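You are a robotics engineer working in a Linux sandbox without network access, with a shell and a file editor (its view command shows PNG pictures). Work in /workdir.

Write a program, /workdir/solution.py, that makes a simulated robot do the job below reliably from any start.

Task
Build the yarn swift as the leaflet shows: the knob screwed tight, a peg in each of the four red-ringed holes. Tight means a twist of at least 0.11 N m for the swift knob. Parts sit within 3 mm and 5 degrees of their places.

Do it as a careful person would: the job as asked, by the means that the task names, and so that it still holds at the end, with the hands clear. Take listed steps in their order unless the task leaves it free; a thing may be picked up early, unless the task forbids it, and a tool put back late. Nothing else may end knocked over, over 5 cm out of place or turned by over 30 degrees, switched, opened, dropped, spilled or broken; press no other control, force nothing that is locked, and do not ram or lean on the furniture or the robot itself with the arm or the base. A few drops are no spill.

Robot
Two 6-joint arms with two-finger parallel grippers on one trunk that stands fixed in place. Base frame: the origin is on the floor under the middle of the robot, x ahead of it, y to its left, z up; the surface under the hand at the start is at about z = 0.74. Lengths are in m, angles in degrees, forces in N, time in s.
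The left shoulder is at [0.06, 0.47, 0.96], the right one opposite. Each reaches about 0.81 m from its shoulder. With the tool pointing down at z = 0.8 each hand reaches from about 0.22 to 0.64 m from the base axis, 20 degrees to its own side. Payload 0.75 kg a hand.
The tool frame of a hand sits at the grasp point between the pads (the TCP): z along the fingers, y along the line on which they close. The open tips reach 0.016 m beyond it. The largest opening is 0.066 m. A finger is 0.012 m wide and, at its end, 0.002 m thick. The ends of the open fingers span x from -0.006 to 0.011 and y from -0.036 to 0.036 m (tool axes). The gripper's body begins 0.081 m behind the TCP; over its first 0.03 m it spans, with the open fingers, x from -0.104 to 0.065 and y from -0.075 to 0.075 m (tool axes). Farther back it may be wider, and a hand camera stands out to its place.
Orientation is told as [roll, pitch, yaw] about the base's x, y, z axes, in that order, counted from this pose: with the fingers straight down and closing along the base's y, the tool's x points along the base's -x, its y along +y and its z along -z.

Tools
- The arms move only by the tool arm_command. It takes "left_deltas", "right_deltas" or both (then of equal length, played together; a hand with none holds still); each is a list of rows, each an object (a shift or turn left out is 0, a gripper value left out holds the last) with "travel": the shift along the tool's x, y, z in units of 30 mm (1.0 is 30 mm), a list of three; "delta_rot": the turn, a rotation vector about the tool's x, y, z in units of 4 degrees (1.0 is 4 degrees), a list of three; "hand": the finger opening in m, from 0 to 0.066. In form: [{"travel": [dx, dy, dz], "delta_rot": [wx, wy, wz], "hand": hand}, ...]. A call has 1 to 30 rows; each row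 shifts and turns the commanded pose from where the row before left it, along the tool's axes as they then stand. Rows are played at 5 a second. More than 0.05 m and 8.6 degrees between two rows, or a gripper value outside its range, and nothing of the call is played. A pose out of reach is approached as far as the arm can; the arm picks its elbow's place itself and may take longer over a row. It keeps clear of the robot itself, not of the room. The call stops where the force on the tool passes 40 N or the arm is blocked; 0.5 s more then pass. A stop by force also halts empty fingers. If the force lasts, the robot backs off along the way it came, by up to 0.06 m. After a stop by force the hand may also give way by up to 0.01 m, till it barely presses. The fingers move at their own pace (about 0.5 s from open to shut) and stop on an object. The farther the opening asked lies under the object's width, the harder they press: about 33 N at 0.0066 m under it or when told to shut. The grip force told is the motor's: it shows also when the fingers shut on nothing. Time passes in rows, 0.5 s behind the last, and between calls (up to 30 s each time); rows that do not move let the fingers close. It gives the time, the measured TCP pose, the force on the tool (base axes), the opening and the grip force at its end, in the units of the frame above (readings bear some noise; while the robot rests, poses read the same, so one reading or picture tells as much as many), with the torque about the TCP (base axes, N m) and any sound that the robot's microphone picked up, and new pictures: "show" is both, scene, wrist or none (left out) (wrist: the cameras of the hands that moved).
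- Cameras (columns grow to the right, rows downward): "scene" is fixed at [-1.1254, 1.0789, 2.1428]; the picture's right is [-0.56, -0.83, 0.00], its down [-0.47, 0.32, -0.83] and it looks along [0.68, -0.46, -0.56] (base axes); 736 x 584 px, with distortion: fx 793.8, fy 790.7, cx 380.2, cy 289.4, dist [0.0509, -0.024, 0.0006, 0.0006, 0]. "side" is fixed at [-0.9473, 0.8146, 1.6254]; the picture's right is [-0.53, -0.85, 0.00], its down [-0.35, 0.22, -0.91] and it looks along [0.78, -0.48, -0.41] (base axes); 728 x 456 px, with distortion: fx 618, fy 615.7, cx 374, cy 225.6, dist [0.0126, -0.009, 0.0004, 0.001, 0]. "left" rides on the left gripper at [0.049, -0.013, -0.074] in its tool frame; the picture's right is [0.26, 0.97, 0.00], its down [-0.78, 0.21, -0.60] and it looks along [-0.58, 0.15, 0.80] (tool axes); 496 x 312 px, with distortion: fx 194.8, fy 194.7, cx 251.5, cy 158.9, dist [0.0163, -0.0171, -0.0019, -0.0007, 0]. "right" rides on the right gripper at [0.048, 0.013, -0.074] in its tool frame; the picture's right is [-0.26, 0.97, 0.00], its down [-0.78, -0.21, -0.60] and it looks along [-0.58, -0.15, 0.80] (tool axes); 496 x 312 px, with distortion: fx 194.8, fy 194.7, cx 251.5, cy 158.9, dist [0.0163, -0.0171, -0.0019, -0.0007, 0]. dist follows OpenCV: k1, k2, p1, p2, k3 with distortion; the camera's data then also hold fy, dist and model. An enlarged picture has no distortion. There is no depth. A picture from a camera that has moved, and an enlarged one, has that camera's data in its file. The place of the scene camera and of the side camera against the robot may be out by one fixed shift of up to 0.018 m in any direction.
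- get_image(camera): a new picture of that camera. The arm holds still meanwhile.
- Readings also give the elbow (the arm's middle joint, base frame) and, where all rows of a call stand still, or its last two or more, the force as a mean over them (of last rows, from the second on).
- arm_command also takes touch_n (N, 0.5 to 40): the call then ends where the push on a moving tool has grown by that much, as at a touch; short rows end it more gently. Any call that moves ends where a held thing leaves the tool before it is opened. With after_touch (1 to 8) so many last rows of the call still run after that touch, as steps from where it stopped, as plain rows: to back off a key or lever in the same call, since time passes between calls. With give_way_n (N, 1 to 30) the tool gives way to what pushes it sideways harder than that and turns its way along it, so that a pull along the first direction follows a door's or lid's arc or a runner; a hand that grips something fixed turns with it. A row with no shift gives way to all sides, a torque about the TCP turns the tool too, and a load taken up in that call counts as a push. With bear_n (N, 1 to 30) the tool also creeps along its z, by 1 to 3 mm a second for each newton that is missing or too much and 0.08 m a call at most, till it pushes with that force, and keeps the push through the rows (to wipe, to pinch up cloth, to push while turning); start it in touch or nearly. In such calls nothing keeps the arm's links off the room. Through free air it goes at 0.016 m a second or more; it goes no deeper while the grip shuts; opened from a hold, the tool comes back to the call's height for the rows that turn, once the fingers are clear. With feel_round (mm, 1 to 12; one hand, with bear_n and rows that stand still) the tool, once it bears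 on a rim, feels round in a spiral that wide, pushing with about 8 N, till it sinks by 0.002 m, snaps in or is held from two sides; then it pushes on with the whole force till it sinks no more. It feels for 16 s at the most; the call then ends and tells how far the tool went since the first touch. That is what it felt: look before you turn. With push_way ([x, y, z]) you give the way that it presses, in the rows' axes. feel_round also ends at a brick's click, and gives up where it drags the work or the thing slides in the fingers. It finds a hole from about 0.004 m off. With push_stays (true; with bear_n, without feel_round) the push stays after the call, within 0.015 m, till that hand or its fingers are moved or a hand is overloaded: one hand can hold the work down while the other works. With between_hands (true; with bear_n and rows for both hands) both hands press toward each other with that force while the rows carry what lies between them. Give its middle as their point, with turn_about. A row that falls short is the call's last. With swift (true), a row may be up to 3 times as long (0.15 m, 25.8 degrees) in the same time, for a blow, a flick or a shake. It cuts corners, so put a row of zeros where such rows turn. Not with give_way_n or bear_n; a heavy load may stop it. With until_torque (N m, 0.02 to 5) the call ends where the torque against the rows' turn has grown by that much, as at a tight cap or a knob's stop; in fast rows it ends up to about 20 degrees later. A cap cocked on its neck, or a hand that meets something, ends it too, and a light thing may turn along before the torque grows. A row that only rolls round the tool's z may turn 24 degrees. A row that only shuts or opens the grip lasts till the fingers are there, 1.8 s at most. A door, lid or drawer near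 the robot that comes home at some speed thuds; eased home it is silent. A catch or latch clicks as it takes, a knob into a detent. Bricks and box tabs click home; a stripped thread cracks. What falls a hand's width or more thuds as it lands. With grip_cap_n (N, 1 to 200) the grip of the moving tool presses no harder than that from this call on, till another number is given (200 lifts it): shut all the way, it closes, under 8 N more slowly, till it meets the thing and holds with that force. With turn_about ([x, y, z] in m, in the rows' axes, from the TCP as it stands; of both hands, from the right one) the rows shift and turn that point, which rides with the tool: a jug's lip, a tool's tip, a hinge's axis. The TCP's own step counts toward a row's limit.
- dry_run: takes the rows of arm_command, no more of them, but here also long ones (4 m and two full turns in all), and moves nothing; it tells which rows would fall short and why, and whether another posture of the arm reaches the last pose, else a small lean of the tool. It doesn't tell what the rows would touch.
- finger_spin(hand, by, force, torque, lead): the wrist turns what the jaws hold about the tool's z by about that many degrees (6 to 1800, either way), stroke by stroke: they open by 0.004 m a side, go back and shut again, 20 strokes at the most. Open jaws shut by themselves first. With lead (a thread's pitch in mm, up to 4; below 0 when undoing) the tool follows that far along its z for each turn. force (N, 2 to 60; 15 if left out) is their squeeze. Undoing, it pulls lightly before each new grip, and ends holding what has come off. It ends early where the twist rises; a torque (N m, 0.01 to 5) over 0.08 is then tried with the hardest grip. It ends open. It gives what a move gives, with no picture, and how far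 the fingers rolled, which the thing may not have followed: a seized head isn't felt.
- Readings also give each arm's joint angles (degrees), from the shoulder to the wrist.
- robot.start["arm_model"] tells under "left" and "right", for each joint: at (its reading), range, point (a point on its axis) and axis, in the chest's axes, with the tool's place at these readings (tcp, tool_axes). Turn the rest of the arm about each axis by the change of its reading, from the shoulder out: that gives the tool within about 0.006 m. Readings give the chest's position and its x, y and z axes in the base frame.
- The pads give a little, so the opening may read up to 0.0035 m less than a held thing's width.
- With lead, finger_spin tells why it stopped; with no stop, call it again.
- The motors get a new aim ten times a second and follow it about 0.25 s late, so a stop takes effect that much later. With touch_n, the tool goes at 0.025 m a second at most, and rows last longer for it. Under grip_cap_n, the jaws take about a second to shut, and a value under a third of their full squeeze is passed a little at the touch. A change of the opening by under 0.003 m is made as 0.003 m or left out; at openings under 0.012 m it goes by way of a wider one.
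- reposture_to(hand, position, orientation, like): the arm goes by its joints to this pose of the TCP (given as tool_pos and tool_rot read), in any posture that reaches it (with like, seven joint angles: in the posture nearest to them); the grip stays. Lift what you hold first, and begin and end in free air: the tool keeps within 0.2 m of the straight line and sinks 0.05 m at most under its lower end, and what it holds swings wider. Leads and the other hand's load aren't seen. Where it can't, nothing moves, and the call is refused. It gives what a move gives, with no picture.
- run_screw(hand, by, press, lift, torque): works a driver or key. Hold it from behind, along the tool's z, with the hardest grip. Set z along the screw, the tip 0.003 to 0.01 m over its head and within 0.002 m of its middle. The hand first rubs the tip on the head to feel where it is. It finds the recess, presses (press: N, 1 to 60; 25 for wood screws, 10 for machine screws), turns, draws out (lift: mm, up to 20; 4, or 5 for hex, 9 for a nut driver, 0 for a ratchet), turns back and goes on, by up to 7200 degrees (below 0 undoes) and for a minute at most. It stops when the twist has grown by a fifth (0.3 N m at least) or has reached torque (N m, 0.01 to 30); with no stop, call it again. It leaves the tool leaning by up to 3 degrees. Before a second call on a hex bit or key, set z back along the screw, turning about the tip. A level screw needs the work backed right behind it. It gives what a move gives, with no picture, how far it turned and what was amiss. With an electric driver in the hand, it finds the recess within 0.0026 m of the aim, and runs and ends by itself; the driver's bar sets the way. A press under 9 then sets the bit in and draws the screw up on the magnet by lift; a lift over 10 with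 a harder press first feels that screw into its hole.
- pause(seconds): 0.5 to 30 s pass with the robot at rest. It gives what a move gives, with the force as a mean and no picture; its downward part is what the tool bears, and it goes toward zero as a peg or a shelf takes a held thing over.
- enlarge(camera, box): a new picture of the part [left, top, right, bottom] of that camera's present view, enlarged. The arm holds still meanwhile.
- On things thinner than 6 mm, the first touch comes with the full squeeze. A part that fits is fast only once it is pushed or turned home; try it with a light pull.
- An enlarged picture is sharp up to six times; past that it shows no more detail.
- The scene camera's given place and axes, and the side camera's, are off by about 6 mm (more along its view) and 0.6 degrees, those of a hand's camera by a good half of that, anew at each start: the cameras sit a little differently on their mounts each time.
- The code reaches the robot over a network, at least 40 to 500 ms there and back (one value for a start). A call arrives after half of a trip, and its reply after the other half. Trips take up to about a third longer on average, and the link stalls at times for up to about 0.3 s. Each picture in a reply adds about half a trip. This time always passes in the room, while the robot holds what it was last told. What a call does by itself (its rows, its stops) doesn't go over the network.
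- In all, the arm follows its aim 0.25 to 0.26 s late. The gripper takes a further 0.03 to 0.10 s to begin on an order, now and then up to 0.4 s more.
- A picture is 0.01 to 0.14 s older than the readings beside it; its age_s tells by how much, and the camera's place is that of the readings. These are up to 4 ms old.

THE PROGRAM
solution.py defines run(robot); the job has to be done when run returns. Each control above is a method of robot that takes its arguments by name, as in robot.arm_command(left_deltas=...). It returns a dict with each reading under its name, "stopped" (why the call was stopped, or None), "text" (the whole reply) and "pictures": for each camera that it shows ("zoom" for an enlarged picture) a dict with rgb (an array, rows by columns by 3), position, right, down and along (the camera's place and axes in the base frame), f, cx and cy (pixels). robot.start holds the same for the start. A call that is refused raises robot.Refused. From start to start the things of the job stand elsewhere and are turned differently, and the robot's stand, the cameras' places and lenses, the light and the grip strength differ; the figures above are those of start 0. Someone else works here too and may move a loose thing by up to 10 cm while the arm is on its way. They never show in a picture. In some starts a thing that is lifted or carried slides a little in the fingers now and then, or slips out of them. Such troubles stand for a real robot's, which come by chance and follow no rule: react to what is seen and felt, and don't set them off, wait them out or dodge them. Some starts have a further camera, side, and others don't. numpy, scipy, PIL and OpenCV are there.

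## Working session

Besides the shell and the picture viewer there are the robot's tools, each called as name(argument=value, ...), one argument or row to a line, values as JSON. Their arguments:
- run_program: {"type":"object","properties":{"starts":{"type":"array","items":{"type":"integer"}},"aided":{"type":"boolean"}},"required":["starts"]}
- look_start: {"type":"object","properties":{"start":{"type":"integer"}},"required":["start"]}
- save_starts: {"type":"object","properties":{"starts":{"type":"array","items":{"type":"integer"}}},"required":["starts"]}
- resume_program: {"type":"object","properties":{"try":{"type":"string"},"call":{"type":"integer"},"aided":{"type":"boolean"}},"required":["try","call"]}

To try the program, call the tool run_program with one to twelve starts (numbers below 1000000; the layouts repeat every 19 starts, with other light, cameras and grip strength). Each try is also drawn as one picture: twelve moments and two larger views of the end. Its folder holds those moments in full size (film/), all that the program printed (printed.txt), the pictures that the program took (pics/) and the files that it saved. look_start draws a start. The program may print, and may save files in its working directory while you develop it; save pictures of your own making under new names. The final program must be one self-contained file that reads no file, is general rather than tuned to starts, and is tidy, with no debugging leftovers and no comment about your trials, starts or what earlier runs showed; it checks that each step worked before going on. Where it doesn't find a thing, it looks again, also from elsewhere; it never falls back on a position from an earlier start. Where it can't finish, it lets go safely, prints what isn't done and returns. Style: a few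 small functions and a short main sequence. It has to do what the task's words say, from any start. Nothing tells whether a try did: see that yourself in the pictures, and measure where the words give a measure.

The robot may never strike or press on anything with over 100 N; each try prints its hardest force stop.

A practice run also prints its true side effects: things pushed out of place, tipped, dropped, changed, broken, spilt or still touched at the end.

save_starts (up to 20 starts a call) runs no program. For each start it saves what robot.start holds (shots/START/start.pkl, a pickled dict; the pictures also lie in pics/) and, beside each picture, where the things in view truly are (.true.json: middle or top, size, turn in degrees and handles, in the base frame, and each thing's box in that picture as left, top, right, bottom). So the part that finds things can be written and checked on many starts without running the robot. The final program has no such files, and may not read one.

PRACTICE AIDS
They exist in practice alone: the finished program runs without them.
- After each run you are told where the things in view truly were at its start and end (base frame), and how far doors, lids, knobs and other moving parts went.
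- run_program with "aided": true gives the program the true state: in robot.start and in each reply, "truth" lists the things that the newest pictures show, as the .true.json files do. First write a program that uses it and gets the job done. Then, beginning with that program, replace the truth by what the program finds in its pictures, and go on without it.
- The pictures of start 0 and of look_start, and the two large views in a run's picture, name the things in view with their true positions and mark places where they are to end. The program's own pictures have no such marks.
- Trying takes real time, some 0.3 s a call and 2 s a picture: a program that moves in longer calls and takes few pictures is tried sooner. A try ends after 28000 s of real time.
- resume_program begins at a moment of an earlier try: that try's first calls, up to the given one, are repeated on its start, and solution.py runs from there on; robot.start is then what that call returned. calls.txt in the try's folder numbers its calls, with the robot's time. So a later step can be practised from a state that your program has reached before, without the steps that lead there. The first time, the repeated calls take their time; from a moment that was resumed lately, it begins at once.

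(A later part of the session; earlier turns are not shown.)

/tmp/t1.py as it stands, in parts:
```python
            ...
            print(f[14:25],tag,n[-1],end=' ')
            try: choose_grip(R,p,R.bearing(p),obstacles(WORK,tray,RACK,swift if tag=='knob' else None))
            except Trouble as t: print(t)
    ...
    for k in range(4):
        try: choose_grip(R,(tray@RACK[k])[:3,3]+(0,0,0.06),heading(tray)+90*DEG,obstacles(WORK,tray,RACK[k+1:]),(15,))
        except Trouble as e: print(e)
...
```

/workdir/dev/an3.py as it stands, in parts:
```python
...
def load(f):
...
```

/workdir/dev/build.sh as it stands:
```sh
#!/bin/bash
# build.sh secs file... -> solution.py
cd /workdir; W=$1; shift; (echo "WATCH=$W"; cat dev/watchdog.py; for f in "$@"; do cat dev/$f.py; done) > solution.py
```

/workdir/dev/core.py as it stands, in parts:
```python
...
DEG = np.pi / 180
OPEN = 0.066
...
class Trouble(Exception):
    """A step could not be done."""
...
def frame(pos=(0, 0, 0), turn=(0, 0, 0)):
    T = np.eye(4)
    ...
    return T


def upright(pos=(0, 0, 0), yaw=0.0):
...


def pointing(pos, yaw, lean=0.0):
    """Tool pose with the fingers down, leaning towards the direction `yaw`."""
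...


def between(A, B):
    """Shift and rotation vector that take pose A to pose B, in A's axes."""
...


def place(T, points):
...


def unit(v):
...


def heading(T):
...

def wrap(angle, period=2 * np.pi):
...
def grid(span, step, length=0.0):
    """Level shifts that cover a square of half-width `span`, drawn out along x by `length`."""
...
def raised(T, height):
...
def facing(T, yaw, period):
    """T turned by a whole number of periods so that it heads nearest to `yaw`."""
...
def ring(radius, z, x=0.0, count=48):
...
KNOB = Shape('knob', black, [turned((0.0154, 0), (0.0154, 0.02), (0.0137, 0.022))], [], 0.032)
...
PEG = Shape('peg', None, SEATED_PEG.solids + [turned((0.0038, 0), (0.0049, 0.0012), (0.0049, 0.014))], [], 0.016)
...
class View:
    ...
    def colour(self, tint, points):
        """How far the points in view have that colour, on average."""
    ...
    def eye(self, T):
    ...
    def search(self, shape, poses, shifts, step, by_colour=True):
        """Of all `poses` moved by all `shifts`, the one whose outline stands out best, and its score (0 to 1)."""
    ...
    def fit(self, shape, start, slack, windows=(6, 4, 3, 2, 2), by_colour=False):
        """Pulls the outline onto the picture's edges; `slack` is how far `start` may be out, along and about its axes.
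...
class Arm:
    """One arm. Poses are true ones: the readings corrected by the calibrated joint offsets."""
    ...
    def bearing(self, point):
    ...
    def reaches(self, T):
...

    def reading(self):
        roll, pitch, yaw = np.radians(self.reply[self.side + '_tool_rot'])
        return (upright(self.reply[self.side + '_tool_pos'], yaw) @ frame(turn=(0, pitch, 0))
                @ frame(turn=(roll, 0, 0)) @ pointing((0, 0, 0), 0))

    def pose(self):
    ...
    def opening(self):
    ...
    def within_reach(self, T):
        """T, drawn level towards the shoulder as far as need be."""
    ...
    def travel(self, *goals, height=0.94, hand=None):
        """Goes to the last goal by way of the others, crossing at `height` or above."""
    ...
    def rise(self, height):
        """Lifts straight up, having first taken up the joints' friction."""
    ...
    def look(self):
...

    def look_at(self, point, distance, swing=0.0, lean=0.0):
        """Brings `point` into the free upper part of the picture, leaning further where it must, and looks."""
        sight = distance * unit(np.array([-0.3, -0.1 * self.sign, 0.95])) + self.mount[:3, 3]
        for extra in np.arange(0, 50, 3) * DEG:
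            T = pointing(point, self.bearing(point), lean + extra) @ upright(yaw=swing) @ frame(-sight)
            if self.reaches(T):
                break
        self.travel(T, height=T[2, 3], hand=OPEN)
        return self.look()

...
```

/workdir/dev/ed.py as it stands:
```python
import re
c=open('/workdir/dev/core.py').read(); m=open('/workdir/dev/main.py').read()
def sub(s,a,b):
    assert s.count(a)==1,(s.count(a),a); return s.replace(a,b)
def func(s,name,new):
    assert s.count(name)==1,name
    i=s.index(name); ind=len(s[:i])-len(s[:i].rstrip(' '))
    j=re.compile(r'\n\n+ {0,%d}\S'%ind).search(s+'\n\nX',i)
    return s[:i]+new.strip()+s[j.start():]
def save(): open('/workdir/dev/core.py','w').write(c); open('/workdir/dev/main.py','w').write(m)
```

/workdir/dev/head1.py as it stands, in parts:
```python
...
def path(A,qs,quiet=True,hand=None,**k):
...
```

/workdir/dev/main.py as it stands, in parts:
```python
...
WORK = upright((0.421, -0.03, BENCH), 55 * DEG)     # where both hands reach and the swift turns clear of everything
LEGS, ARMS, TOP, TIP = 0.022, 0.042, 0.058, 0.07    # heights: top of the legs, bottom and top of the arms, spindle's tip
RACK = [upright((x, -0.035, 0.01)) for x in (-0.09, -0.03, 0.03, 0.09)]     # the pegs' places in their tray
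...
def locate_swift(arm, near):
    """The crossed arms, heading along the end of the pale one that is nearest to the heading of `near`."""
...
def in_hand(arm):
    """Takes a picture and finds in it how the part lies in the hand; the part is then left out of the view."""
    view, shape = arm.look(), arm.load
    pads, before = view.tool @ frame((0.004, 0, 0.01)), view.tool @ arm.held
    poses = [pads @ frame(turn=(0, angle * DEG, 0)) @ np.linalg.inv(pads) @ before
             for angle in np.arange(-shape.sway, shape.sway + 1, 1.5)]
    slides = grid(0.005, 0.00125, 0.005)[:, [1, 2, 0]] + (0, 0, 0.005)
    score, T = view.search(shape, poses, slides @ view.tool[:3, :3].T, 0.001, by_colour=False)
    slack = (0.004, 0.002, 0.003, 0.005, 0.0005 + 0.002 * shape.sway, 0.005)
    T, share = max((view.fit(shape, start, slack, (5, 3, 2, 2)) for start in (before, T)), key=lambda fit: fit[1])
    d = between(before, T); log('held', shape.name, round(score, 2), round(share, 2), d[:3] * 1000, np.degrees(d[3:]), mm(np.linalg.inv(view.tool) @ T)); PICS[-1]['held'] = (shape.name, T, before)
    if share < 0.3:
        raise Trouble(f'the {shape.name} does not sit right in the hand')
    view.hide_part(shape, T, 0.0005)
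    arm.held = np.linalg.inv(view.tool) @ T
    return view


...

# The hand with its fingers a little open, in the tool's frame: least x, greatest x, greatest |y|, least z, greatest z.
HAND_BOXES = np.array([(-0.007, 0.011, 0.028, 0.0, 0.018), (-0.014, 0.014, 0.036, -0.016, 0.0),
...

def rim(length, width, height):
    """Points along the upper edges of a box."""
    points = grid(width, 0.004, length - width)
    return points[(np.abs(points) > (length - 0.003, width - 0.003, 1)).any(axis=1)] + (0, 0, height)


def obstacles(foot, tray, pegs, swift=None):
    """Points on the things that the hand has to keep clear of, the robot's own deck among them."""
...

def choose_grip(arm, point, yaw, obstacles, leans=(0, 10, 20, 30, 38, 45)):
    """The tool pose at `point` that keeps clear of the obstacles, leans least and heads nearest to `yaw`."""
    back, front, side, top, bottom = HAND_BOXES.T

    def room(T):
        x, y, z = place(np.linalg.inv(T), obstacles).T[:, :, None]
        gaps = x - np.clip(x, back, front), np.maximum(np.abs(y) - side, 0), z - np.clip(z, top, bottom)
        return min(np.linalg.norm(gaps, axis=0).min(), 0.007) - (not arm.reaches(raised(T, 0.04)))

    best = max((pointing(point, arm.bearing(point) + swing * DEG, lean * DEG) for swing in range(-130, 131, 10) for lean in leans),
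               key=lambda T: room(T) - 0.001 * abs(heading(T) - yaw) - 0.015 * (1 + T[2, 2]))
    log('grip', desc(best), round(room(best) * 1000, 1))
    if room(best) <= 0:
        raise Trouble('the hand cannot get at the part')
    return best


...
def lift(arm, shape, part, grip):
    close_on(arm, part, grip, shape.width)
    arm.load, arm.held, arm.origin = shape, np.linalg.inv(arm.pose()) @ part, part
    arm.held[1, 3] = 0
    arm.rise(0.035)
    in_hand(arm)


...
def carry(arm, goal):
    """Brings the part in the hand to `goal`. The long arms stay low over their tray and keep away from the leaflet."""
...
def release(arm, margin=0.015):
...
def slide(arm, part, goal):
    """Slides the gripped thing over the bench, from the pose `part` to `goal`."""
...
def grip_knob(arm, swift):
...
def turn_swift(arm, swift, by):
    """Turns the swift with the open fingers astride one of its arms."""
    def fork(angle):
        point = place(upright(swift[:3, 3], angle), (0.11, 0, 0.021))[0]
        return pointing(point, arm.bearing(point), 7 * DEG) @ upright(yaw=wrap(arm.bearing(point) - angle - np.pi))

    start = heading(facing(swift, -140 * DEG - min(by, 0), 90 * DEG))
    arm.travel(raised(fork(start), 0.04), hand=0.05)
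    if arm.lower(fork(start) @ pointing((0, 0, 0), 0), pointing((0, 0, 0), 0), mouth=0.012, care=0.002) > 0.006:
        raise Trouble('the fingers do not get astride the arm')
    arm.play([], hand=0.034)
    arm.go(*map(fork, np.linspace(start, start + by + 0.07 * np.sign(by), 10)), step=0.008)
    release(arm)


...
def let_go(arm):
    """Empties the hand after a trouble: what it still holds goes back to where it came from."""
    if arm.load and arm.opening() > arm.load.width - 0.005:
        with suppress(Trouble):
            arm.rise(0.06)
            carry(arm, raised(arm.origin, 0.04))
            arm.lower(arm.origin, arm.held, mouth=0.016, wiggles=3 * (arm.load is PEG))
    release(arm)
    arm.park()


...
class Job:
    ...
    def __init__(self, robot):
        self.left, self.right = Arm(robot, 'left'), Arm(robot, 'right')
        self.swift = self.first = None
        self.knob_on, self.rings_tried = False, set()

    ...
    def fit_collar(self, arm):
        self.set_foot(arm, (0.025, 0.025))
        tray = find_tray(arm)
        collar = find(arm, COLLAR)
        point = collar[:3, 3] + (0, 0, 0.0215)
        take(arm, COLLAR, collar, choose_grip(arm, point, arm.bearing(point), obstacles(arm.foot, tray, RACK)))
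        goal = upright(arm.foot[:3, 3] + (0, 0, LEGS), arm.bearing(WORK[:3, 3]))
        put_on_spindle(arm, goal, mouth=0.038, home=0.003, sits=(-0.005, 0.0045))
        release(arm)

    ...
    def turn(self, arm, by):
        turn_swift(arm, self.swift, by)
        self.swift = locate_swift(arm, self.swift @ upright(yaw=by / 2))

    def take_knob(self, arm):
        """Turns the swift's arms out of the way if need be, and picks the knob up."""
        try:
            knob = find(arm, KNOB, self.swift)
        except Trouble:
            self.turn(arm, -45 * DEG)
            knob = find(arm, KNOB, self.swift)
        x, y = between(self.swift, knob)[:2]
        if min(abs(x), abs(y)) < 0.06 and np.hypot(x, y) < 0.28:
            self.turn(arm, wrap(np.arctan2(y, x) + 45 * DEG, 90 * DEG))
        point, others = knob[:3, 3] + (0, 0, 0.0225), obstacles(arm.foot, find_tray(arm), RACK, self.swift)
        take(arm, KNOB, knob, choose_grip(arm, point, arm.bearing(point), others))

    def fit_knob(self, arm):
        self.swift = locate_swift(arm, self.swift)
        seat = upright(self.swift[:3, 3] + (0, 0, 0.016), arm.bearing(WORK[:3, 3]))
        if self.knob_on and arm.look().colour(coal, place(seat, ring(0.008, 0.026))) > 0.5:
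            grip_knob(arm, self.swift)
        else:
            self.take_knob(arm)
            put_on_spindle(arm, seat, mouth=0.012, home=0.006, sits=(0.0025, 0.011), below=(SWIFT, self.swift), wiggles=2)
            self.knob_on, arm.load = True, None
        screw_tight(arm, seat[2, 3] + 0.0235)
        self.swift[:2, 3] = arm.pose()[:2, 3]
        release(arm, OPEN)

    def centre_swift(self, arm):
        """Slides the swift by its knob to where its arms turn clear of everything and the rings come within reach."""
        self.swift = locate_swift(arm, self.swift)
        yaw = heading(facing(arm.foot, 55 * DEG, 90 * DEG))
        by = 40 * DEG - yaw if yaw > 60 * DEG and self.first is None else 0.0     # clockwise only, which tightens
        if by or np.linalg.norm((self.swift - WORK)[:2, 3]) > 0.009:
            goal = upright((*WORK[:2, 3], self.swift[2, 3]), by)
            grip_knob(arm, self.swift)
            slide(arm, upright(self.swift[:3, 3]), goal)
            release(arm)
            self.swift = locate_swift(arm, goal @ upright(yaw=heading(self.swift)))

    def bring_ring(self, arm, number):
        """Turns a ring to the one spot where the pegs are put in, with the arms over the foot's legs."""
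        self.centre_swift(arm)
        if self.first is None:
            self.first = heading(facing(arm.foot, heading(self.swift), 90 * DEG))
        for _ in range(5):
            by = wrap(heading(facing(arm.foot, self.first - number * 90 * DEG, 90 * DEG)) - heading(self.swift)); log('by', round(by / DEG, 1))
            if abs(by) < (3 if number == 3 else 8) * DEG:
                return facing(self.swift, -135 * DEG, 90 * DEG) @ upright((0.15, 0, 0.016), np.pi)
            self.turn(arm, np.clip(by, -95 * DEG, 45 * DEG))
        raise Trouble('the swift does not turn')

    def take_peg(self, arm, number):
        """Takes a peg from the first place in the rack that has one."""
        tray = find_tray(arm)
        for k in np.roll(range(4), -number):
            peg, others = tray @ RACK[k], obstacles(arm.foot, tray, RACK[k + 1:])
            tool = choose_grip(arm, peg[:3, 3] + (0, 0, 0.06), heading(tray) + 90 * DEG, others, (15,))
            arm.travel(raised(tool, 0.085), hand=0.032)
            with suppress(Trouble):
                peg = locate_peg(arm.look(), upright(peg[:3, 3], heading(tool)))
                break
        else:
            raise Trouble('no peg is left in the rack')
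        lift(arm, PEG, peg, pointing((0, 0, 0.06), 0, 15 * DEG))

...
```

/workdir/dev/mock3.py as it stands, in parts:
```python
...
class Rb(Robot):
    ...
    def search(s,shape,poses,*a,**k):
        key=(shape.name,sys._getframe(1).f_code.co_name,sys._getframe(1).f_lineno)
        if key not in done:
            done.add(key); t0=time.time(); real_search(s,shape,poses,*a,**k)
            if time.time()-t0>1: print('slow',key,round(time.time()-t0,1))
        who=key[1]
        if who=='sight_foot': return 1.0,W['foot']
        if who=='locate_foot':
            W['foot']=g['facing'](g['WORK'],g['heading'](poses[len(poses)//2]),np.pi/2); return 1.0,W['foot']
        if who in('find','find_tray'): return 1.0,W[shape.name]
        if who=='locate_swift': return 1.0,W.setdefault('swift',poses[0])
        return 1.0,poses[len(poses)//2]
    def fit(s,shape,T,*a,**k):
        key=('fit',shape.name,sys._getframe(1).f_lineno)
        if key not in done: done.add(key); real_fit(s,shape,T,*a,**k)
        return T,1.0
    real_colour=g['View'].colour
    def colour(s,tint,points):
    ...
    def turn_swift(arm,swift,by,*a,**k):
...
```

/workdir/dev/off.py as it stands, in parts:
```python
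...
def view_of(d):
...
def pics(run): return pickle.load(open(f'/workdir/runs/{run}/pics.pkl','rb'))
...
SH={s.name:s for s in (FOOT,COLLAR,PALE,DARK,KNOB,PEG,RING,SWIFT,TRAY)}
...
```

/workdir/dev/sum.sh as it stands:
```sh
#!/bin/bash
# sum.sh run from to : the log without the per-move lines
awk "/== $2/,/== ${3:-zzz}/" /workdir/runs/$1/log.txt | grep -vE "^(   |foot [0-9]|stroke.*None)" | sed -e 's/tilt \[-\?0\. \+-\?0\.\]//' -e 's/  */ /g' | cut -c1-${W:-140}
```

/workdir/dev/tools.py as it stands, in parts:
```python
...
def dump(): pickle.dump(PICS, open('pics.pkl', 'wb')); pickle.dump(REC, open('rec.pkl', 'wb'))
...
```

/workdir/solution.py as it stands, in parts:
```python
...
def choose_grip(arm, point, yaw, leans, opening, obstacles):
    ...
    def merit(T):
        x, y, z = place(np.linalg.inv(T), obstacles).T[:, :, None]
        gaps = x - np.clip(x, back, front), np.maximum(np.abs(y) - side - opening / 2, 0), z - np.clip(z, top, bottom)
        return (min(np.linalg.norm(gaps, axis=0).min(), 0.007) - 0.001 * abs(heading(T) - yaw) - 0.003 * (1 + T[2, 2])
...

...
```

```bash
cd /workdir && cat > /tmp/e4.py <<'EOF'
exec(open('/workdir/dev/ed.py').read())
i=m.index("# The hand with its fingers"); j=m.index("def rim(")
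m=m[:i]+'''# The hand as boxes in the tool's frame: least and greatest x, how far y goes beyond the pads, least and greatest z.
HAND_BOXES = np.array([(-0.007, 0.011, 0.005, 0.0, 0.018), (-0.014, 0.014, 0.013, -0.016, 0.0),
                       (-0.02, 0.02, 0.02, -0.035, -0.016), (-0.03, 0.03, 0.03, -0.081, -0.035),
                       (0.03, 0.067, 0.01, -0.1, -0.063), (-0.04, 0.04, 0.052, -0.2, -0.081),
                       (-0.104, 0.067, 0.052, -0.2, -0.105)])


'''+m[j:]
m=sub(m,"def choose_grip(arm, point, yaw, obstacles, leans","def choose_grip(arm, point, yaw, opening, obstacles, leans")
m=sub(m,"np.maximum(np.abs(y) - side, 0)","np.maximum(np.abs(y) - side - opening / 2, 0)")
m=sub(m,"arm.bearing(point), obstacles(arm.foot, tray, RACK))","arm.bearing(point), 0.049, obstacles(arm.foot, tray, RACK))")
m=sub(m,"arm.bearing(point), others)","arm.bearing(point), 0.045, others)")
m=sub(m,"90 * DEG, others, (15,))","90 * DEG, 0.032, others, (15,))")
save()
EOF
python3 /tmp/e4.py; cat > /tmp/t2.py <<'EOF'
exec(open('/workdir/dev/off.py').read())
def log(*a): print(*a)
exec(open('/workdir/dev/main.py').read())
class Fake: start=pickle.load(open('/workdir/shots/0/start.pkl','rb'))
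R=Arm(Fake,'right')
tray=upright((.4196,-.3385,.7403),9.1*DEG); p=np.array([.3091,-.3179,.7676]); ob=obstacles(WORK,tray,RACK,upright((.416,-.03,.782),-11.6*DEG))
print(place(np.linalg.inv(tray),p))
back, front, side, top, bottom = HAND_BOXES.T
for yaw in (9,189-360):
  for lean in (0,10,20,30,38,45):
    T=pointing(p,yaw*DEG,lean*DEG)
    x, y, z = place(np.linalg.inv(T), ob).T[:, :, None]
    g=np.linalg.norm((x - np.clip(x, back, front), np.maximum(np.abs(y) - side - 0.0225, 0), z - np.clip(z, top, bottom)),axis=0)
    print(yaw,lean,(g.min(axis=0)*1000).round(1), R.reaches(raised(T,.04)))
EOF
python3 /tmp/t2.py
```

```text
[[-0.11  0.04  0.03]]
9 0 [ 7.1  5.3 19.3 11.3 52.3  0.  16.3] True
9 10 [ 7.4  4.4 15.6 11.3 44.8  0.  18.9] True
9 20 [ 7.8  4.1 11.7 11.4 28.6  0.  22.3] True
9 30 [ 8.9  3.3  7.8 13.2 21.3 12.9  3.4] True
9 38 [10.1  2.3  4.9 15.8 11.1 13.4  0. ] True
9 45 [11.3  1.1  2.6 19.7 12.9  0.   0. ] True
-171 0 [11.1  5.3 19.3 11.3 32.4  0.  16.3] True
-171 10 [10.3  6.8 15.6 11.3 31.2  0.   3.1] True
-171 20 [ 8.9  6.7 11.6 11.3 24.6  0.   0. ] True
-171 30 [ 7.   6.7  7.2 11.3 23.6  0.   0. ] True
-171 38 [ 5.2  6.7  3.6 11.3 15.4  0.   0. ] True
-171 45 [ 3.5  6.7  0.6  6.8 10.   0.   0. ] True
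```

```bash
cd /workdir && sed -i "s/choose_grip(R,p,R.bearing(p),/choose_grip(R,p,R.bearing(p),0.045 if tag=='knob' else 0.049,/; s/90\*DEG,obstacles/90*DEG,0.032,obstacles/" /tmp/t1.py; python3 /tmp/t1.py | grep -v "tilt \[-\?0\. \+-\?0\.\] 7.0" | sed 's/  */ /g' | head -16; W=150 dev/sum.sh 022_start42 "collar" | grep -vE "^foot|CAL" | head -24
```

```text
021_start23 collar 6.3 grip [ 571.9 -158.3 764.4] yaw 31.3 tilt [-8.5 -5.2] 7.0
021_start25 knob 0.4 grip [ 481.2 -288.1 765.7] yaw 93.4 tilt [-0. -0.] 3.6
021_start30 collar 4.0 grip [ 330.1 -346.7 772.2] yaw -105.5 tilt [2.7 9.6] 7.0
021_start36 collar 5.2 grip [ 448.9 -324.9 769.4] yaw -79.5 tilt [-1.8 9.8] 7.0
022_start41 knob 5.1 grip [ 469.4 -288.8 765.7] yaw -66.1 tilt [-4. 9.1] 7.0
022_start42 collar 6.6 grip [ 574.3 -159.4 763.2] yaw 31.1 tilt [-8.5 -5.1] 7.0
022_start43 collar 7.0 grip [ 567. -177.4 765.8] yaw 30.0 tilt [-8.6 -5. ] 7.0
022_start45 knob 1.5 grip [ 329. -160.2 764.3] yaw 49.0 tilt [-12.8 -14.8] 6.0
022_start49 collar 3.7 grip [ 331.8 -346.6 769.7] yaw -95.6 tilt [-0. -0.] 6.2
022_start50 knob 1.2 grip [ 328.7 -346.6 765.4] yaw 44.7 tilt [-0. -0.] 1.6
022_start55 collar 5.2 grip [ 450.8 -324.4 770. ] yaw -79.6 tilt [-1.8 9.8] 7.0
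022_start55 knob 0.0 grip [ 309.1 -317.9 767.6] yaw 31.4 tilt [-0. -0.] 0.0
the hand cannot get at the part
L 0 59.0 7.0 | 56.8 7.0 | 55.1 7.0 | 93.8 7.0 |0.21
L 1 57.5 7.0 | 55.6 7.0 | 54.1 7.0 | 92.9 7.0 |0.21
L 2 58.8 7.0 | 60.0 7.0 | 61.0 7.0 | 101.7 7.0 |0.25
== collar 86.6 2.0 112
tray 0.89 0.93 [ 512.2 -294.4 740.1] yaw -1.1 
find collar 0.34 [ 603. -269. 744.] yaw -0.0 
find collar 0.8 [ 576. -157. 744.] yaw -0.0 
lying collar 0.95 0.79 [ 574.3 -159.4 741.7] yaw 0.0 
grip [ 574.3 -159.4 763.2] yaw 51.1 tilt [-6.2 -7.7] 6.6
lying collar 0.96 0.86 [ 575. -158.5 739.2] yaw 51.1 
TROUBLE the fingers have missed 172.8
tray 0.89 0.93 [ 512.1 -294.9 740.1] yaw -1.3 
find collar 0.33 [ 603. -251. 744.] yaw -0.0 
find collar 0.7 [ 639. -160. 744.] yaw -0.0 
lying collar 0.95 0.86 [ 637.3 -158.3 742.3] yaw -0.0 
grip [ 637.3 -158.3 763.8] yaw 38.4 -993.2
TROUBLE the right arm cannot reach [ 0.64 -0.16 0.82] 246.0
tray 0.89 0.92 [ 511.2 -294. 740.1] yaw -1.0 
find collar 0.33 [ 603. -251. 744.] yaw -0.0 
find collar 0.71 [ 639. -157. 744.] yaw -0.0 
lying collar 0.94 0.85 [ 636.7 -157.9 742.5] yaw -0.0 
grip [ 636.7 -157.9 764. ] yaw 38.4 -993.2
TROUBLE the right arm cannot reach [ 0.64 -0.16 0.82] 311.6
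tray 0.89 0.94 [ 511.9 -294.5 740. ] yaw -1.0 
find collar 0.44 [ 606. -249. 744.] yaw -0.0 
find collar 0.73 [ 639. -157. 744.] yaw -0.0 
lying collar 0.95 0.85 [ 637.6 -157.6 741.7] yaw -0.0 
```

```bash
cd /workdir && cat > /tmp/e5.py <<'EOF'
exec(open('/workdir/dev/ed.py').read())
m=sub(m,"return min(np.linalg.norm(gaps, axis=0).min(), 0.007) - (not arm.reaches(raised(T, 0.04)))","return min(np.linalg.norm(gaps, axis=0).min() / 0.007, 1) * arm.reaches(raised(T, 0.04))")
m=sub(m,"key=lambda T: room(T) - 0.001 * abs(heading(T) - yaw) - 0.015 * (1 + T[2, 2]))","key=lambda T: np.sqrt(room(T)) - 0.07 * abs(heading(T) - yaw) - 1.5 * (1 + T[2, 2]))")
m=sub(m,"round(room(best) * 1000, 1))","round(room(best) * 7, 1))")
m=sub(m,"    if room(best) <= 0:","    if not room(best):")
m=sub(m,'''        if self.knob_on and arm.look().colour(coal, place(seat, ring(0.008, 0.026))) > 0.5:
            grip_knob(arm, self.swift)
        else:
''','''        if not self.knob_on or arm.look().colour(coal, place(seat, ring(0.008, 0.026))) < 0.5:
''')
m=sub(m,'''            self.knob_on, arm.load = True, None
''','''            self.knob_on, arm.load = True, None
            if arm.pose()[2, 2] > -0.995:      # a leaning hand cannot turn it
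                release(arm)
        if arm.opening() > KNOB.width:
            grip_knob(arm, self.swift)
''')
m=sub(m,'''    slides = grid(0.005, 0.00125, 0.005)[:, [1, 2, 0]] + (0, 0, 0.005)
''','''    slides = grid(0.005, 0.00125, 0.0075)[:, [1, 2, 0]] + (0, 0, 0.0075)
''')
m=sub(m,'''    slack = (0.004, 0.002, 0.003, 0.005, 0.0005 + 0.002 * shape.sway, 0.005)
    T, share = max((view.fit(shape, start, slack, (5, 3, 2, 2)) for start in (before, T)), key=lambda fit: fit[1])
''','''    slack = np.array((0.004, 0.002, 0.003, 0.005, 0.0005 + 0.002 * shape.sway, 0.005))
    kept = view.fit(shape, before, slack / 8, (5, 3, 2, 2))
    moved = max((view.fit(shape, start, slack, (5, 3, 2, 2)) for start in (before, T)), key=lambda fit: fit[1])
    T, share = moved if moved[1] > kept[1] + 0.15 else kept
''')
save()
EOF
python3 /tmp/e5.py;  python3 /tmp/t1.py | grep -v "tilt \[-\?0\. \+-\?0\.\] 7.0" | sed 's/  */ /g' | head -14
cat > /tmp/t3.py <<'EOF'
exec(open('/workdir/dev/off.py').read())
from multiprocessing import Pool
def one(run):
    out=[]
    for i,d in enumerate(pics(run)):
        if 'held' not in d: continue
        n,T0,before=d['held']; shape=SH[n]; view=view_of(d)
        pads=view.tool @ frame((0.004, 0, 0.01))
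        poses = [pads @ frame(turn=(0, angle * DEG, 0)) @ np.linalg.inv(pads) @ before for angle in np.arange(-shape.sway, shape.sway + 1, 1.5)]
        slides = grid(0.005, 0.00125, 0.0075)[:, [1, 2, 0]] + (0, 0, 0.0075)
        score, T = view.search(shape, poses, slides @ view.tool[:3, :3].T, 0.001, by_colour=False)
        slack = np.array((0.004, 0.002, 0.003, 0.005, 0.0005 + 0.002 * shape.sway, 0.005))
        kept = view.fit(shape, before, slack / 8, (5, 3, 2, 2))
        moved = max((view.fit(shape, start, slack, (5, 3, 2, 2)) for start in (before, T)), key=lambda fit: fit[1])
        out.append((run,i,n,kept[1],moved[1],between(before,kept[0]),between(before,moved[0]),between(before,T0)))
    return out
runs=[os.path.basename(r) for r in sorted(glob.glob('/workdir/runs/022_start*'))]
res=sum(Pool(4).map(one,runs),[]); pickle.dump(res,open('/tmp/held.pkl','wb'))
EOF
nproc; time timeout 550 python3 /tmp/t3.py; python3 - <<'EOF'
import pickle,numpy as np
np.set_printoptions(precision=1,suppress=True)
res=pickle.load(open('/tmp/held.pkl','rb')); print(len(res))
for r,i,n,k,mv,dk,dm,d0 in res:
    if np.linalg.norm((dk-dm)[:3])>0.003 or abs(dk[4]-dm[4])>0.03 or mv>k+.15: print(r[9:],i,n,round(k,2),round(mv,2),'*' if mv>k+.15 else ' ',dk[[0,2]]*1000,round(np.degrees(dk[4]),1),dm[[0,2]]*1000,round(np.degrees(dm[4]),1))
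EOF
```

```text
021_start23 collar 6.3 grip [ 571.9 -158.3 764.4] yaw 31.3 tilt [-8.5 -5.2] 7.0
021_start25 collar 7.0 grip [ 511.5 -202.9 763.6] yaw 30.6 tilt [-0. -0.] 7
021_start25 knob 0.4 grip [ 481.2 -288.1 765.7] yaw 93.4 tilt [-0. -0.] 3.6
021_start26 collar 3.9 grip [ 400.6 -277.7 768.5] yaw 99.4 tilt [-0. -0.] 7
021_start27 collar 5.8 grip [ 439.1 -413.9 769.1] yaw -81.6 tilt [-0. -0.] 7
021_start28 collar 5.0 grip [ 476.5 -287.1 764.6] yaw 83.7 tilt [-0. -0.] 7
021_start28 knob 6.5 grip [ 573.1 -262.2 763.1] yaw 22.0 tilt [-0. -0.] 7
021_start29 collar 4.0 grip [ 328.9 -274.9 768.7] yaw 86.0 tilt [-0. -0.] 7
021_start29 knob 7.0 grip [ 340. -183.8 763.1] yaw 45.6 tilt [-0. -0.] 7
021_start30 collar 4.0 grip [ 330.1 -346.7 772.2] yaw -105.5 tilt [2.7 9.6] 7
021_start31 collar 7.0 grip [ 415.4 -248.9 766.5] yaw 31.9 tilt [-0. -0.] 7
021_start32 collar 7.0 grip [ 289.2 -231.9 767.4] yaw 46.1 tilt [-0. -0.] 7
021_start32 knob 7.0 grip [ 390.7 -223. 762.7] yaw 36.8 tilt [-0. -0.] 7
021_start34 collar 7.0 grip [ 397.2 -243.1 763.1] yaw 33.9 tilt [-0. -0.] 7
2
213
38 41 pale arm 0.56 0.84 * [-0.4 -1.9] 0.6 [ 0.9 -2.9] 1.1
38 49 dark arm 0.5 0.86 * [-0.4 -1.9] 0.7 [ 0.1 -2.8] 1.3
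38 50 dark arm 0.66 0.84 * [0.5 1.7] -0.2 [0.4 0.5] -0.9
38 71 peg 0.52 0.68 * [-0.1 -0.3] 0.0 [-0.5 -0.3] 0.0
38 79 peg 0.57 0.72 * [ 0.2 -0.4] 0.0 [ 0.1 -0.4] 0.0
38 96 peg 0.51 0.73 * [ 0.5 -0.4] 0.0 [ 0.8 -0.6] 0.0
38 98 peg 0.21 0.49 * [-0.1 -0.4] -0.0 [ 1.3 -0.5] -0.0
40 44 dark arm 0.41 0.87 * [0.2 0.9] 0.3 [  0.2 -14.2] -0.2
41 39 dark arm 0.4 0.81 * [0.5 0.1] -0.0 [1.1 4.8] -8.7
41 55 peg 0.51 0.72 * [ 0.2 -1.1] -0.0 [ 0.1 -1.1] 0.0
41 79 peg 0.4 0.59 * [ 0.4 -0.1] 0.0 [-0.1 -0.2] -0.0
41 80 peg 0.53 0.75 * [0.2 0. ] -0.0 [ 0.9 -1.5] 0.0
43 32 pale arm 0.34 0.89 * [ 0.7 -0.6] 0.0 [-0.4 -7.3] 3.8
43 40 dark arm 0.22 0.9 * [0.1 0.9] -0.6 [0.7 2.2] -4.1
43 55 peg 0.54 0.73 * [-0.6 -0.4] -0.0 [-0.3 -2. ] 0.0
43 62 peg 0.55 0.73 * [-0.3 -0.2] 0.0 [-0.7 -0.1] 0.0
43 70 peg 0.51 0.76 * [ 0.1 -0. ] -0.0 [-0.9  0.1] 0.0
43 71 peg 0.57 0.73 * [-0.3 -0.9] 0.0 [-0.1 -1.2] 0.0
43 72 peg 0.49 0.67 * [ 0.3 -0.4] -0.0 [ 1.5 -0.7] -0.0
45 41 dark arm 0.52 0.86 * [-0.2 -1.6] 0.8 [-0.4 -2. ] 1.6
45 61 peg 0.47 0.66 * [-0.4 -0.4] 0.0 [-1.4  0.3] 0.0
46 41 dark arm 0.36 0.8 * [0.2 0.7] -0.5 [2.1 3. ] -4.4
46 79 peg 0.58 0.78 * [-0.3 -0.3] 0.0 [-0.5 -0.2] 0.0
46 89 peg 0.45 0.65 * [-0.2 -0.7] 0.0 [-0.4  0.1] 0.0
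46 91 peg 0.54 0.76 * [-0.1 -0. ] -0.0 [-0.4  0. ] 0.0
49 39 dark arm 0.77 0.92   [-0.2  0.5] 0.0 [-2.9  2.1] 0.4
49 41 dark arm 0.34 0.87 * [-0.4  1. ] -0.9 [1.  1.6] -2.8
50 55 dark arm 0.8 0.83   [ 0.7 -1.6] -0.5 [ 3.7 -2.5] -0.5
50 56 dark arm 0.37 0.78 * [0.5 1.5] -0.4 [2.  3.4] -7.0
50 66 knob 0.47 0.72 * [0.2 0.9] 0.0 [-0.7  2.5] 0.0
50 78 peg 0.42 0.52   [ 0.7 -0.1] 0.0 [ 3.1 -4.4] 0.0
50 79 peg 0.34 0.47   [0.2 0.1] 0.0 [ 6.6 -1.2] -0.0
50 80 peg 0.33 0.42   [0.6 0. ] -0.0 [-4.6  1. ] 0.0
53 40 dark arm 0.7 0.76   [-0.9  1.8] 0.8 [-4.5  2.5] 0.8
53 42 dark arm 0.32 0.91 * [-0.6  0.4] -0.2 [0.5 6.6] -11.7
53 72 peg 0.3 0.47 * [ 0.2 -0.6] -0.0 [ 0.8 -1.4] -0.0
53 80 peg 0.48 0.74 * [ 0.3 -0.3] 0.0 [ 0.3 -0.3] 0.0
56 50 knob 0.51 0.69 * [-0.2  0.3] 0.0 [-1.4  1.6] 0.0
56 70 peg 0.57 0.77 * [-0.5  0.4] 0.0 [-1.4  1.5] 0.0
real	0m27.001s
user	0m45.653s
sys	0m6.107s
```

```bash
cd /workdir && cat > /tmp/e6.py <<'EOF'
exec(open('/workdir/dev/ed.py').read())
m=sub(m,"    T, share = moved if moved[1] > kept[1] + 0.15 else kept\n    d =","    T, share = moved if moved[1] - kept[1] > min(60 * np.linalg.norm((moved[0] - kept[0])[:3, 3]), 0.2) else kept\n    d =")
m=sub(m,'''    arm.held[1, 3] = 0
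    arm.rise(0.035)
    in_hand(arm)
''','''    arm.held[1, 3], bite = 0, arm.held[2, 3]
    arm.rise(0.035)
    in_hand(arm)
    if shape is not PEG and arm.held[2, 3] > bite + 0.007:
        raise Trouble(f'the {shape.name} is sliding out of the fingers')
''')
m=sub(m,'''            arm.rise(0.06)
            carry(arm, raised(arm.origin, 0.04))
''','''            if np.linalg.norm((arm.pose() @ arm.held - arm.origin)[:2, 3]) > 0.025:
                arm.rise(0.06)
                carry(arm, raised(arm.origin, 0.04))
''')
save()
EOF
python3 /tmp/e6.py; dev/build.sh 14000 core tools main tail; timeout 560 python3 dev/mock3.py 0 17 4 7 10 12 13 16 18 | grep -v slow
```

```text
0 ok 681 calls 20.1 s
Trouble: the right arm cannot reach [ 0.53 -0.05  0.84].
Trouble: the right arm cannot reach [ 0.53 -0.05  0.84].
Trouble: the right arm cannot reach [ 0.53 -0.05  0.84].
Trouble: the right arm cannot reach [ 0.53 -0.05  0.84].
Trouble: the right arm cannot reach [ 0.53 -0.05  0.84].
Trouble: the right arm cannot reach [ 0.53 -0.05  0.84].
Not done: peg 2, peg 3, peg 4
17 ok 504 calls 17.0 s
Trouble: the right arm cannot reach [ 0.53 -0.05  0.84].
Trouble: the right arm cannot reach [ 0.53 -0.05  0.84].
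Trouble: the right arm cannot reach [ 0.53 -0.05  0.84].
Trouble: the right arm cannot reach [ 0.53 -0.05  0.84].
Trouble: the right arm cannot reach [ 0.53 -0.05  0.84].
Trouble: the right arm cannot reach [ 0.53 -0.05  0.84].
Not done: peg 2, peg 3, peg 4
4 ok 481 calls 16.8 s
Trouble: the right arm cannot reach [ 0.53 -0.05  0.84].
Trouble: the right arm cannot reach [ 0.53 -0.05  0.84].
Trouble: the right arm cannot reach [ 0.53 -0.05  0.84].
Trouble: the right arm cannot reach [ 0.53 -0.05  0.84].
Trouble: the right arm cannot reach [ 0.53 -0.05  0.84].
Trouble: the right arm cannot reach [ 0.53 -0.05  0.84].
Not done: peg 2, peg 3, peg 4
7 ok 482 calls 17.3 s
10 ok 686 calls 19.6 s
Trouble: the right arm cannot reach [ 0.53 -0.05  0.84].
Trouble: the right arm cannot reach [ 0.53 -0.05  0.84].
Trouble: the right arm cannot reach [ 0.53 -0.05  0.84].
Trouble: the right arm cannot reach [ 0.53 -0.05  0.84].
Trouble: the right arm cannot reach [ 0.53 -0.05  0.84].
Trouble: the right arm cannot reach [ 0.53 -0.05  0.84].
Not done: peg 2, peg 3, peg 4
12 ok 481 calls 15.6 s
13 ok 685 calls 18.9 s
16 ok 683 calls 18.5 s
18 ok 685 calls 19.2 s
```

```bash
cd /workdir && cat > /tmp/e7.py <<'EOF'
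exec(open('/workdir/dev/ed.py').read())
m=func(m,"def centre_swift(",'''def centre_swift(self, arm):
        """Slides the swift back by its knob if it has wandered from where its arms turn clear of everything."""
        self.swift = locate_swift(arm, self.swift)
        if np.linalg.norm((self.swift - WORK)[:2, 3]) > 0.009:
            grip_knob(arm, self.swift)
            slide(arm, upright(self.swift[:3, 3]), upright((*WORK[:2, 3], self.swift[2, 3])))
            release(arm)
            self.swift[:2, 3] = WORK[:2, 3]
            self.swift = locate_swift(arm, self.swift)
''')
m=sub(m,'''        return pointing(point, arm.bearing(point), 7 * DEG) @ upright(yaw=wrap(arm.bearing(point) - angle - np.pi))
''','''        return arm.leaning(point, 7 * DEG) @ upright(yaw=wrap(arm.bearing(point) - angle - np.pi))
''')
c=sub(c,'''    def reading(self):''','''    def leaning(self, point, lean, shift=np.eye(4)):
        """The tool pose `shift` from `point`, leaning away from the shoulder by `lean` or as much more as it must."""
        poses = [pointing(point, self.bearing(point), lean + extra * DEG) @ shift for extra in range(0, 50, 3)]
        return next((T for T in poses if self.reaches(T)), poses[-1])

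    def reading(self):''')
c=func(c,"def look_at(",'''def look_at(self, point, distance, swing=0.0, lean=0.0):
        """Brings `point` into the free upper part of the picture, and looks."""
        sight = distance * unit(np.array([-0.3, -0.1 * self.sign, 0.95])) + self.mount[:3, 3]
        T = self.leaning(point, lean, upright(yaw=swing) @ frame(-sight))
        self.travel(T, height=T[2, 3], hand=OPEN)
        return self.look()
''')
m=sub(m,"    arm.travel(raised(fork(start), 0.04), hand=0.05)","    arm.travel(arm.within_reach(raised(fork(start), 0.04)), hand=0.05)")
m=sub(m,"start = heading(facing(swift, -140 * DEG - min(by, 0), 90 * DEG))","start = heading(facing(swift, RING_SPOT - min(by, 0), 90 * DEG))")
m=sub(m,"facing(self.swift, -135 * DEG, 90 * DEG) @ upright","facing(self.swift, RING_SPOT, 90 * DEG) @ upright")
m=sub(m,"LEGS, ARMS, TOP, TIP = 0.022, 0.042, 0.058, 0.07    # heights: top of the legs, bottom and top of the arms, spindle's tip","RING_SPOT = -140 * DEG                              # seen from the spindle, where the pegs are put in\nLEGS, ARMS, TIP = 0.022, 0.042, 0.07                # heights: top of the legs, bottom of the arms, spindle's tip")
save()
s=open('/workdir/dev/mock3.py').read()
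s=s.replace("        return T,1.0\n","        if shape.name=='foot' and sys._getframe(2).f_code.co_name=='locate_foot' and abs(g['wrap'](g['heading'](T)-g['heading'](W['foot']),np.pi/2))>0.05: return T,0.3\n        return T,1.0\n")
s=s.replace("W['foot']=g['facing'](g['WORK'],","W['foot']=g['facing'](g['WORK']@g['upright'](yaw=np.radians(float(os.environ.get('YAW',0)))*('swift' in W)),")
open('/workdir/dev/mock3.py','w').write(s)
EOF
python3 /tmp/e7.py; grep -n "TOP" dev/main.py; dev/build.sh 14000 core tools main tail; (timeout 560 python3 dev/mock3.py 17 4 7 12 | grep -v slow) & (for y in 20 29 31 44; do YAW=$y timeout 560 python3 dev/mock3.py 4 | grep -v slow | uniq; done); wait
```

```text
4 ok 652 calls 18.2 s
4 ok 654 calls 17.6 s
4 ok 658 calls 17.3 s
4 ok 683 calls 17.8 s
17 ok 702 calls 19.7 s
4 ok 679 calls 17.6 s
7 ok 700 calls 18.3 s
12 ok 679 calls 17.8 s
```

```bash
cd /workdir && cat > /tmp/e8.py <<'EOF'
exec(open('/workdir/dev/ed.py').read())
m=sub(m,"RING_SPOT = -140 * DEG                              # seen from the spindle, where the pegs are put in\n","")
m=sub(m,"start = heading(facing(swift, RING_SPOT - min(by, 0), 90 * DEG))","start = heading(swift)")
m=sub(m,"Turns the swift with the open fingers astride one of its arms.","Turns the swift with the open fingers astride the arm along which it heads.")
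m=sub(m,"        turn_swift(arm, self.swift, by)\n","        turn_swift(arm, facing(self.swift, self.spot - min(by, 0), 90 * DEG), by)\n")
m=sub(m,"        self.swift = self.first = None\n","        self.swift = self.first = None      # the crossed arms, and their heading for the first peg\n        self.spot = -140 * DEG              # the direction from the spindle in which the pegs are put in\n")
m=sub(m,"            if abs(by) < (3 if number == 3 else 8) * DEG:\n                return facing(self.swift, RING_SPOT,","            if abs(by) < (3 if number == 3 else 8) * DEG:\n                return facing(self.swift, self.spot,")
m=sub(m,"        self.centre_swift(arm)\n        if self.first","        self.centre_swift(arm)\n        self.spot = heading(facing(arm.foot, self.spot, 90 * DEG))\n        if self.first")
m=sub(m,'''    start = heading(swift)
    arm.travel''','''    start = heading(swift)
    arm.travel''')
save()
EOF
python3 /tmp/e8.py; dev/build.sh 14000 core tools main tail; (timeout 560 python3 dev/mock3.py 17 2 7 12 | grep -v slow) & (for y in 20 29 31 44; do YAW=$y timeout 560 python3 dev/mock3.py 4 | grep -v slow | uniq; done); wait
```

```text
4 ok 652 calls 17.8 s
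4 ok 654 calls 17.5 s
4 ok 659 calls 18.0 s
4 ok 683 calls 17.9 s
17 ok 702 calls 19.3 s
2 ok 681 calls 17.5 s
7 ok 700 calls 18.6 s
12 ok 679 calls 17.7 s
```

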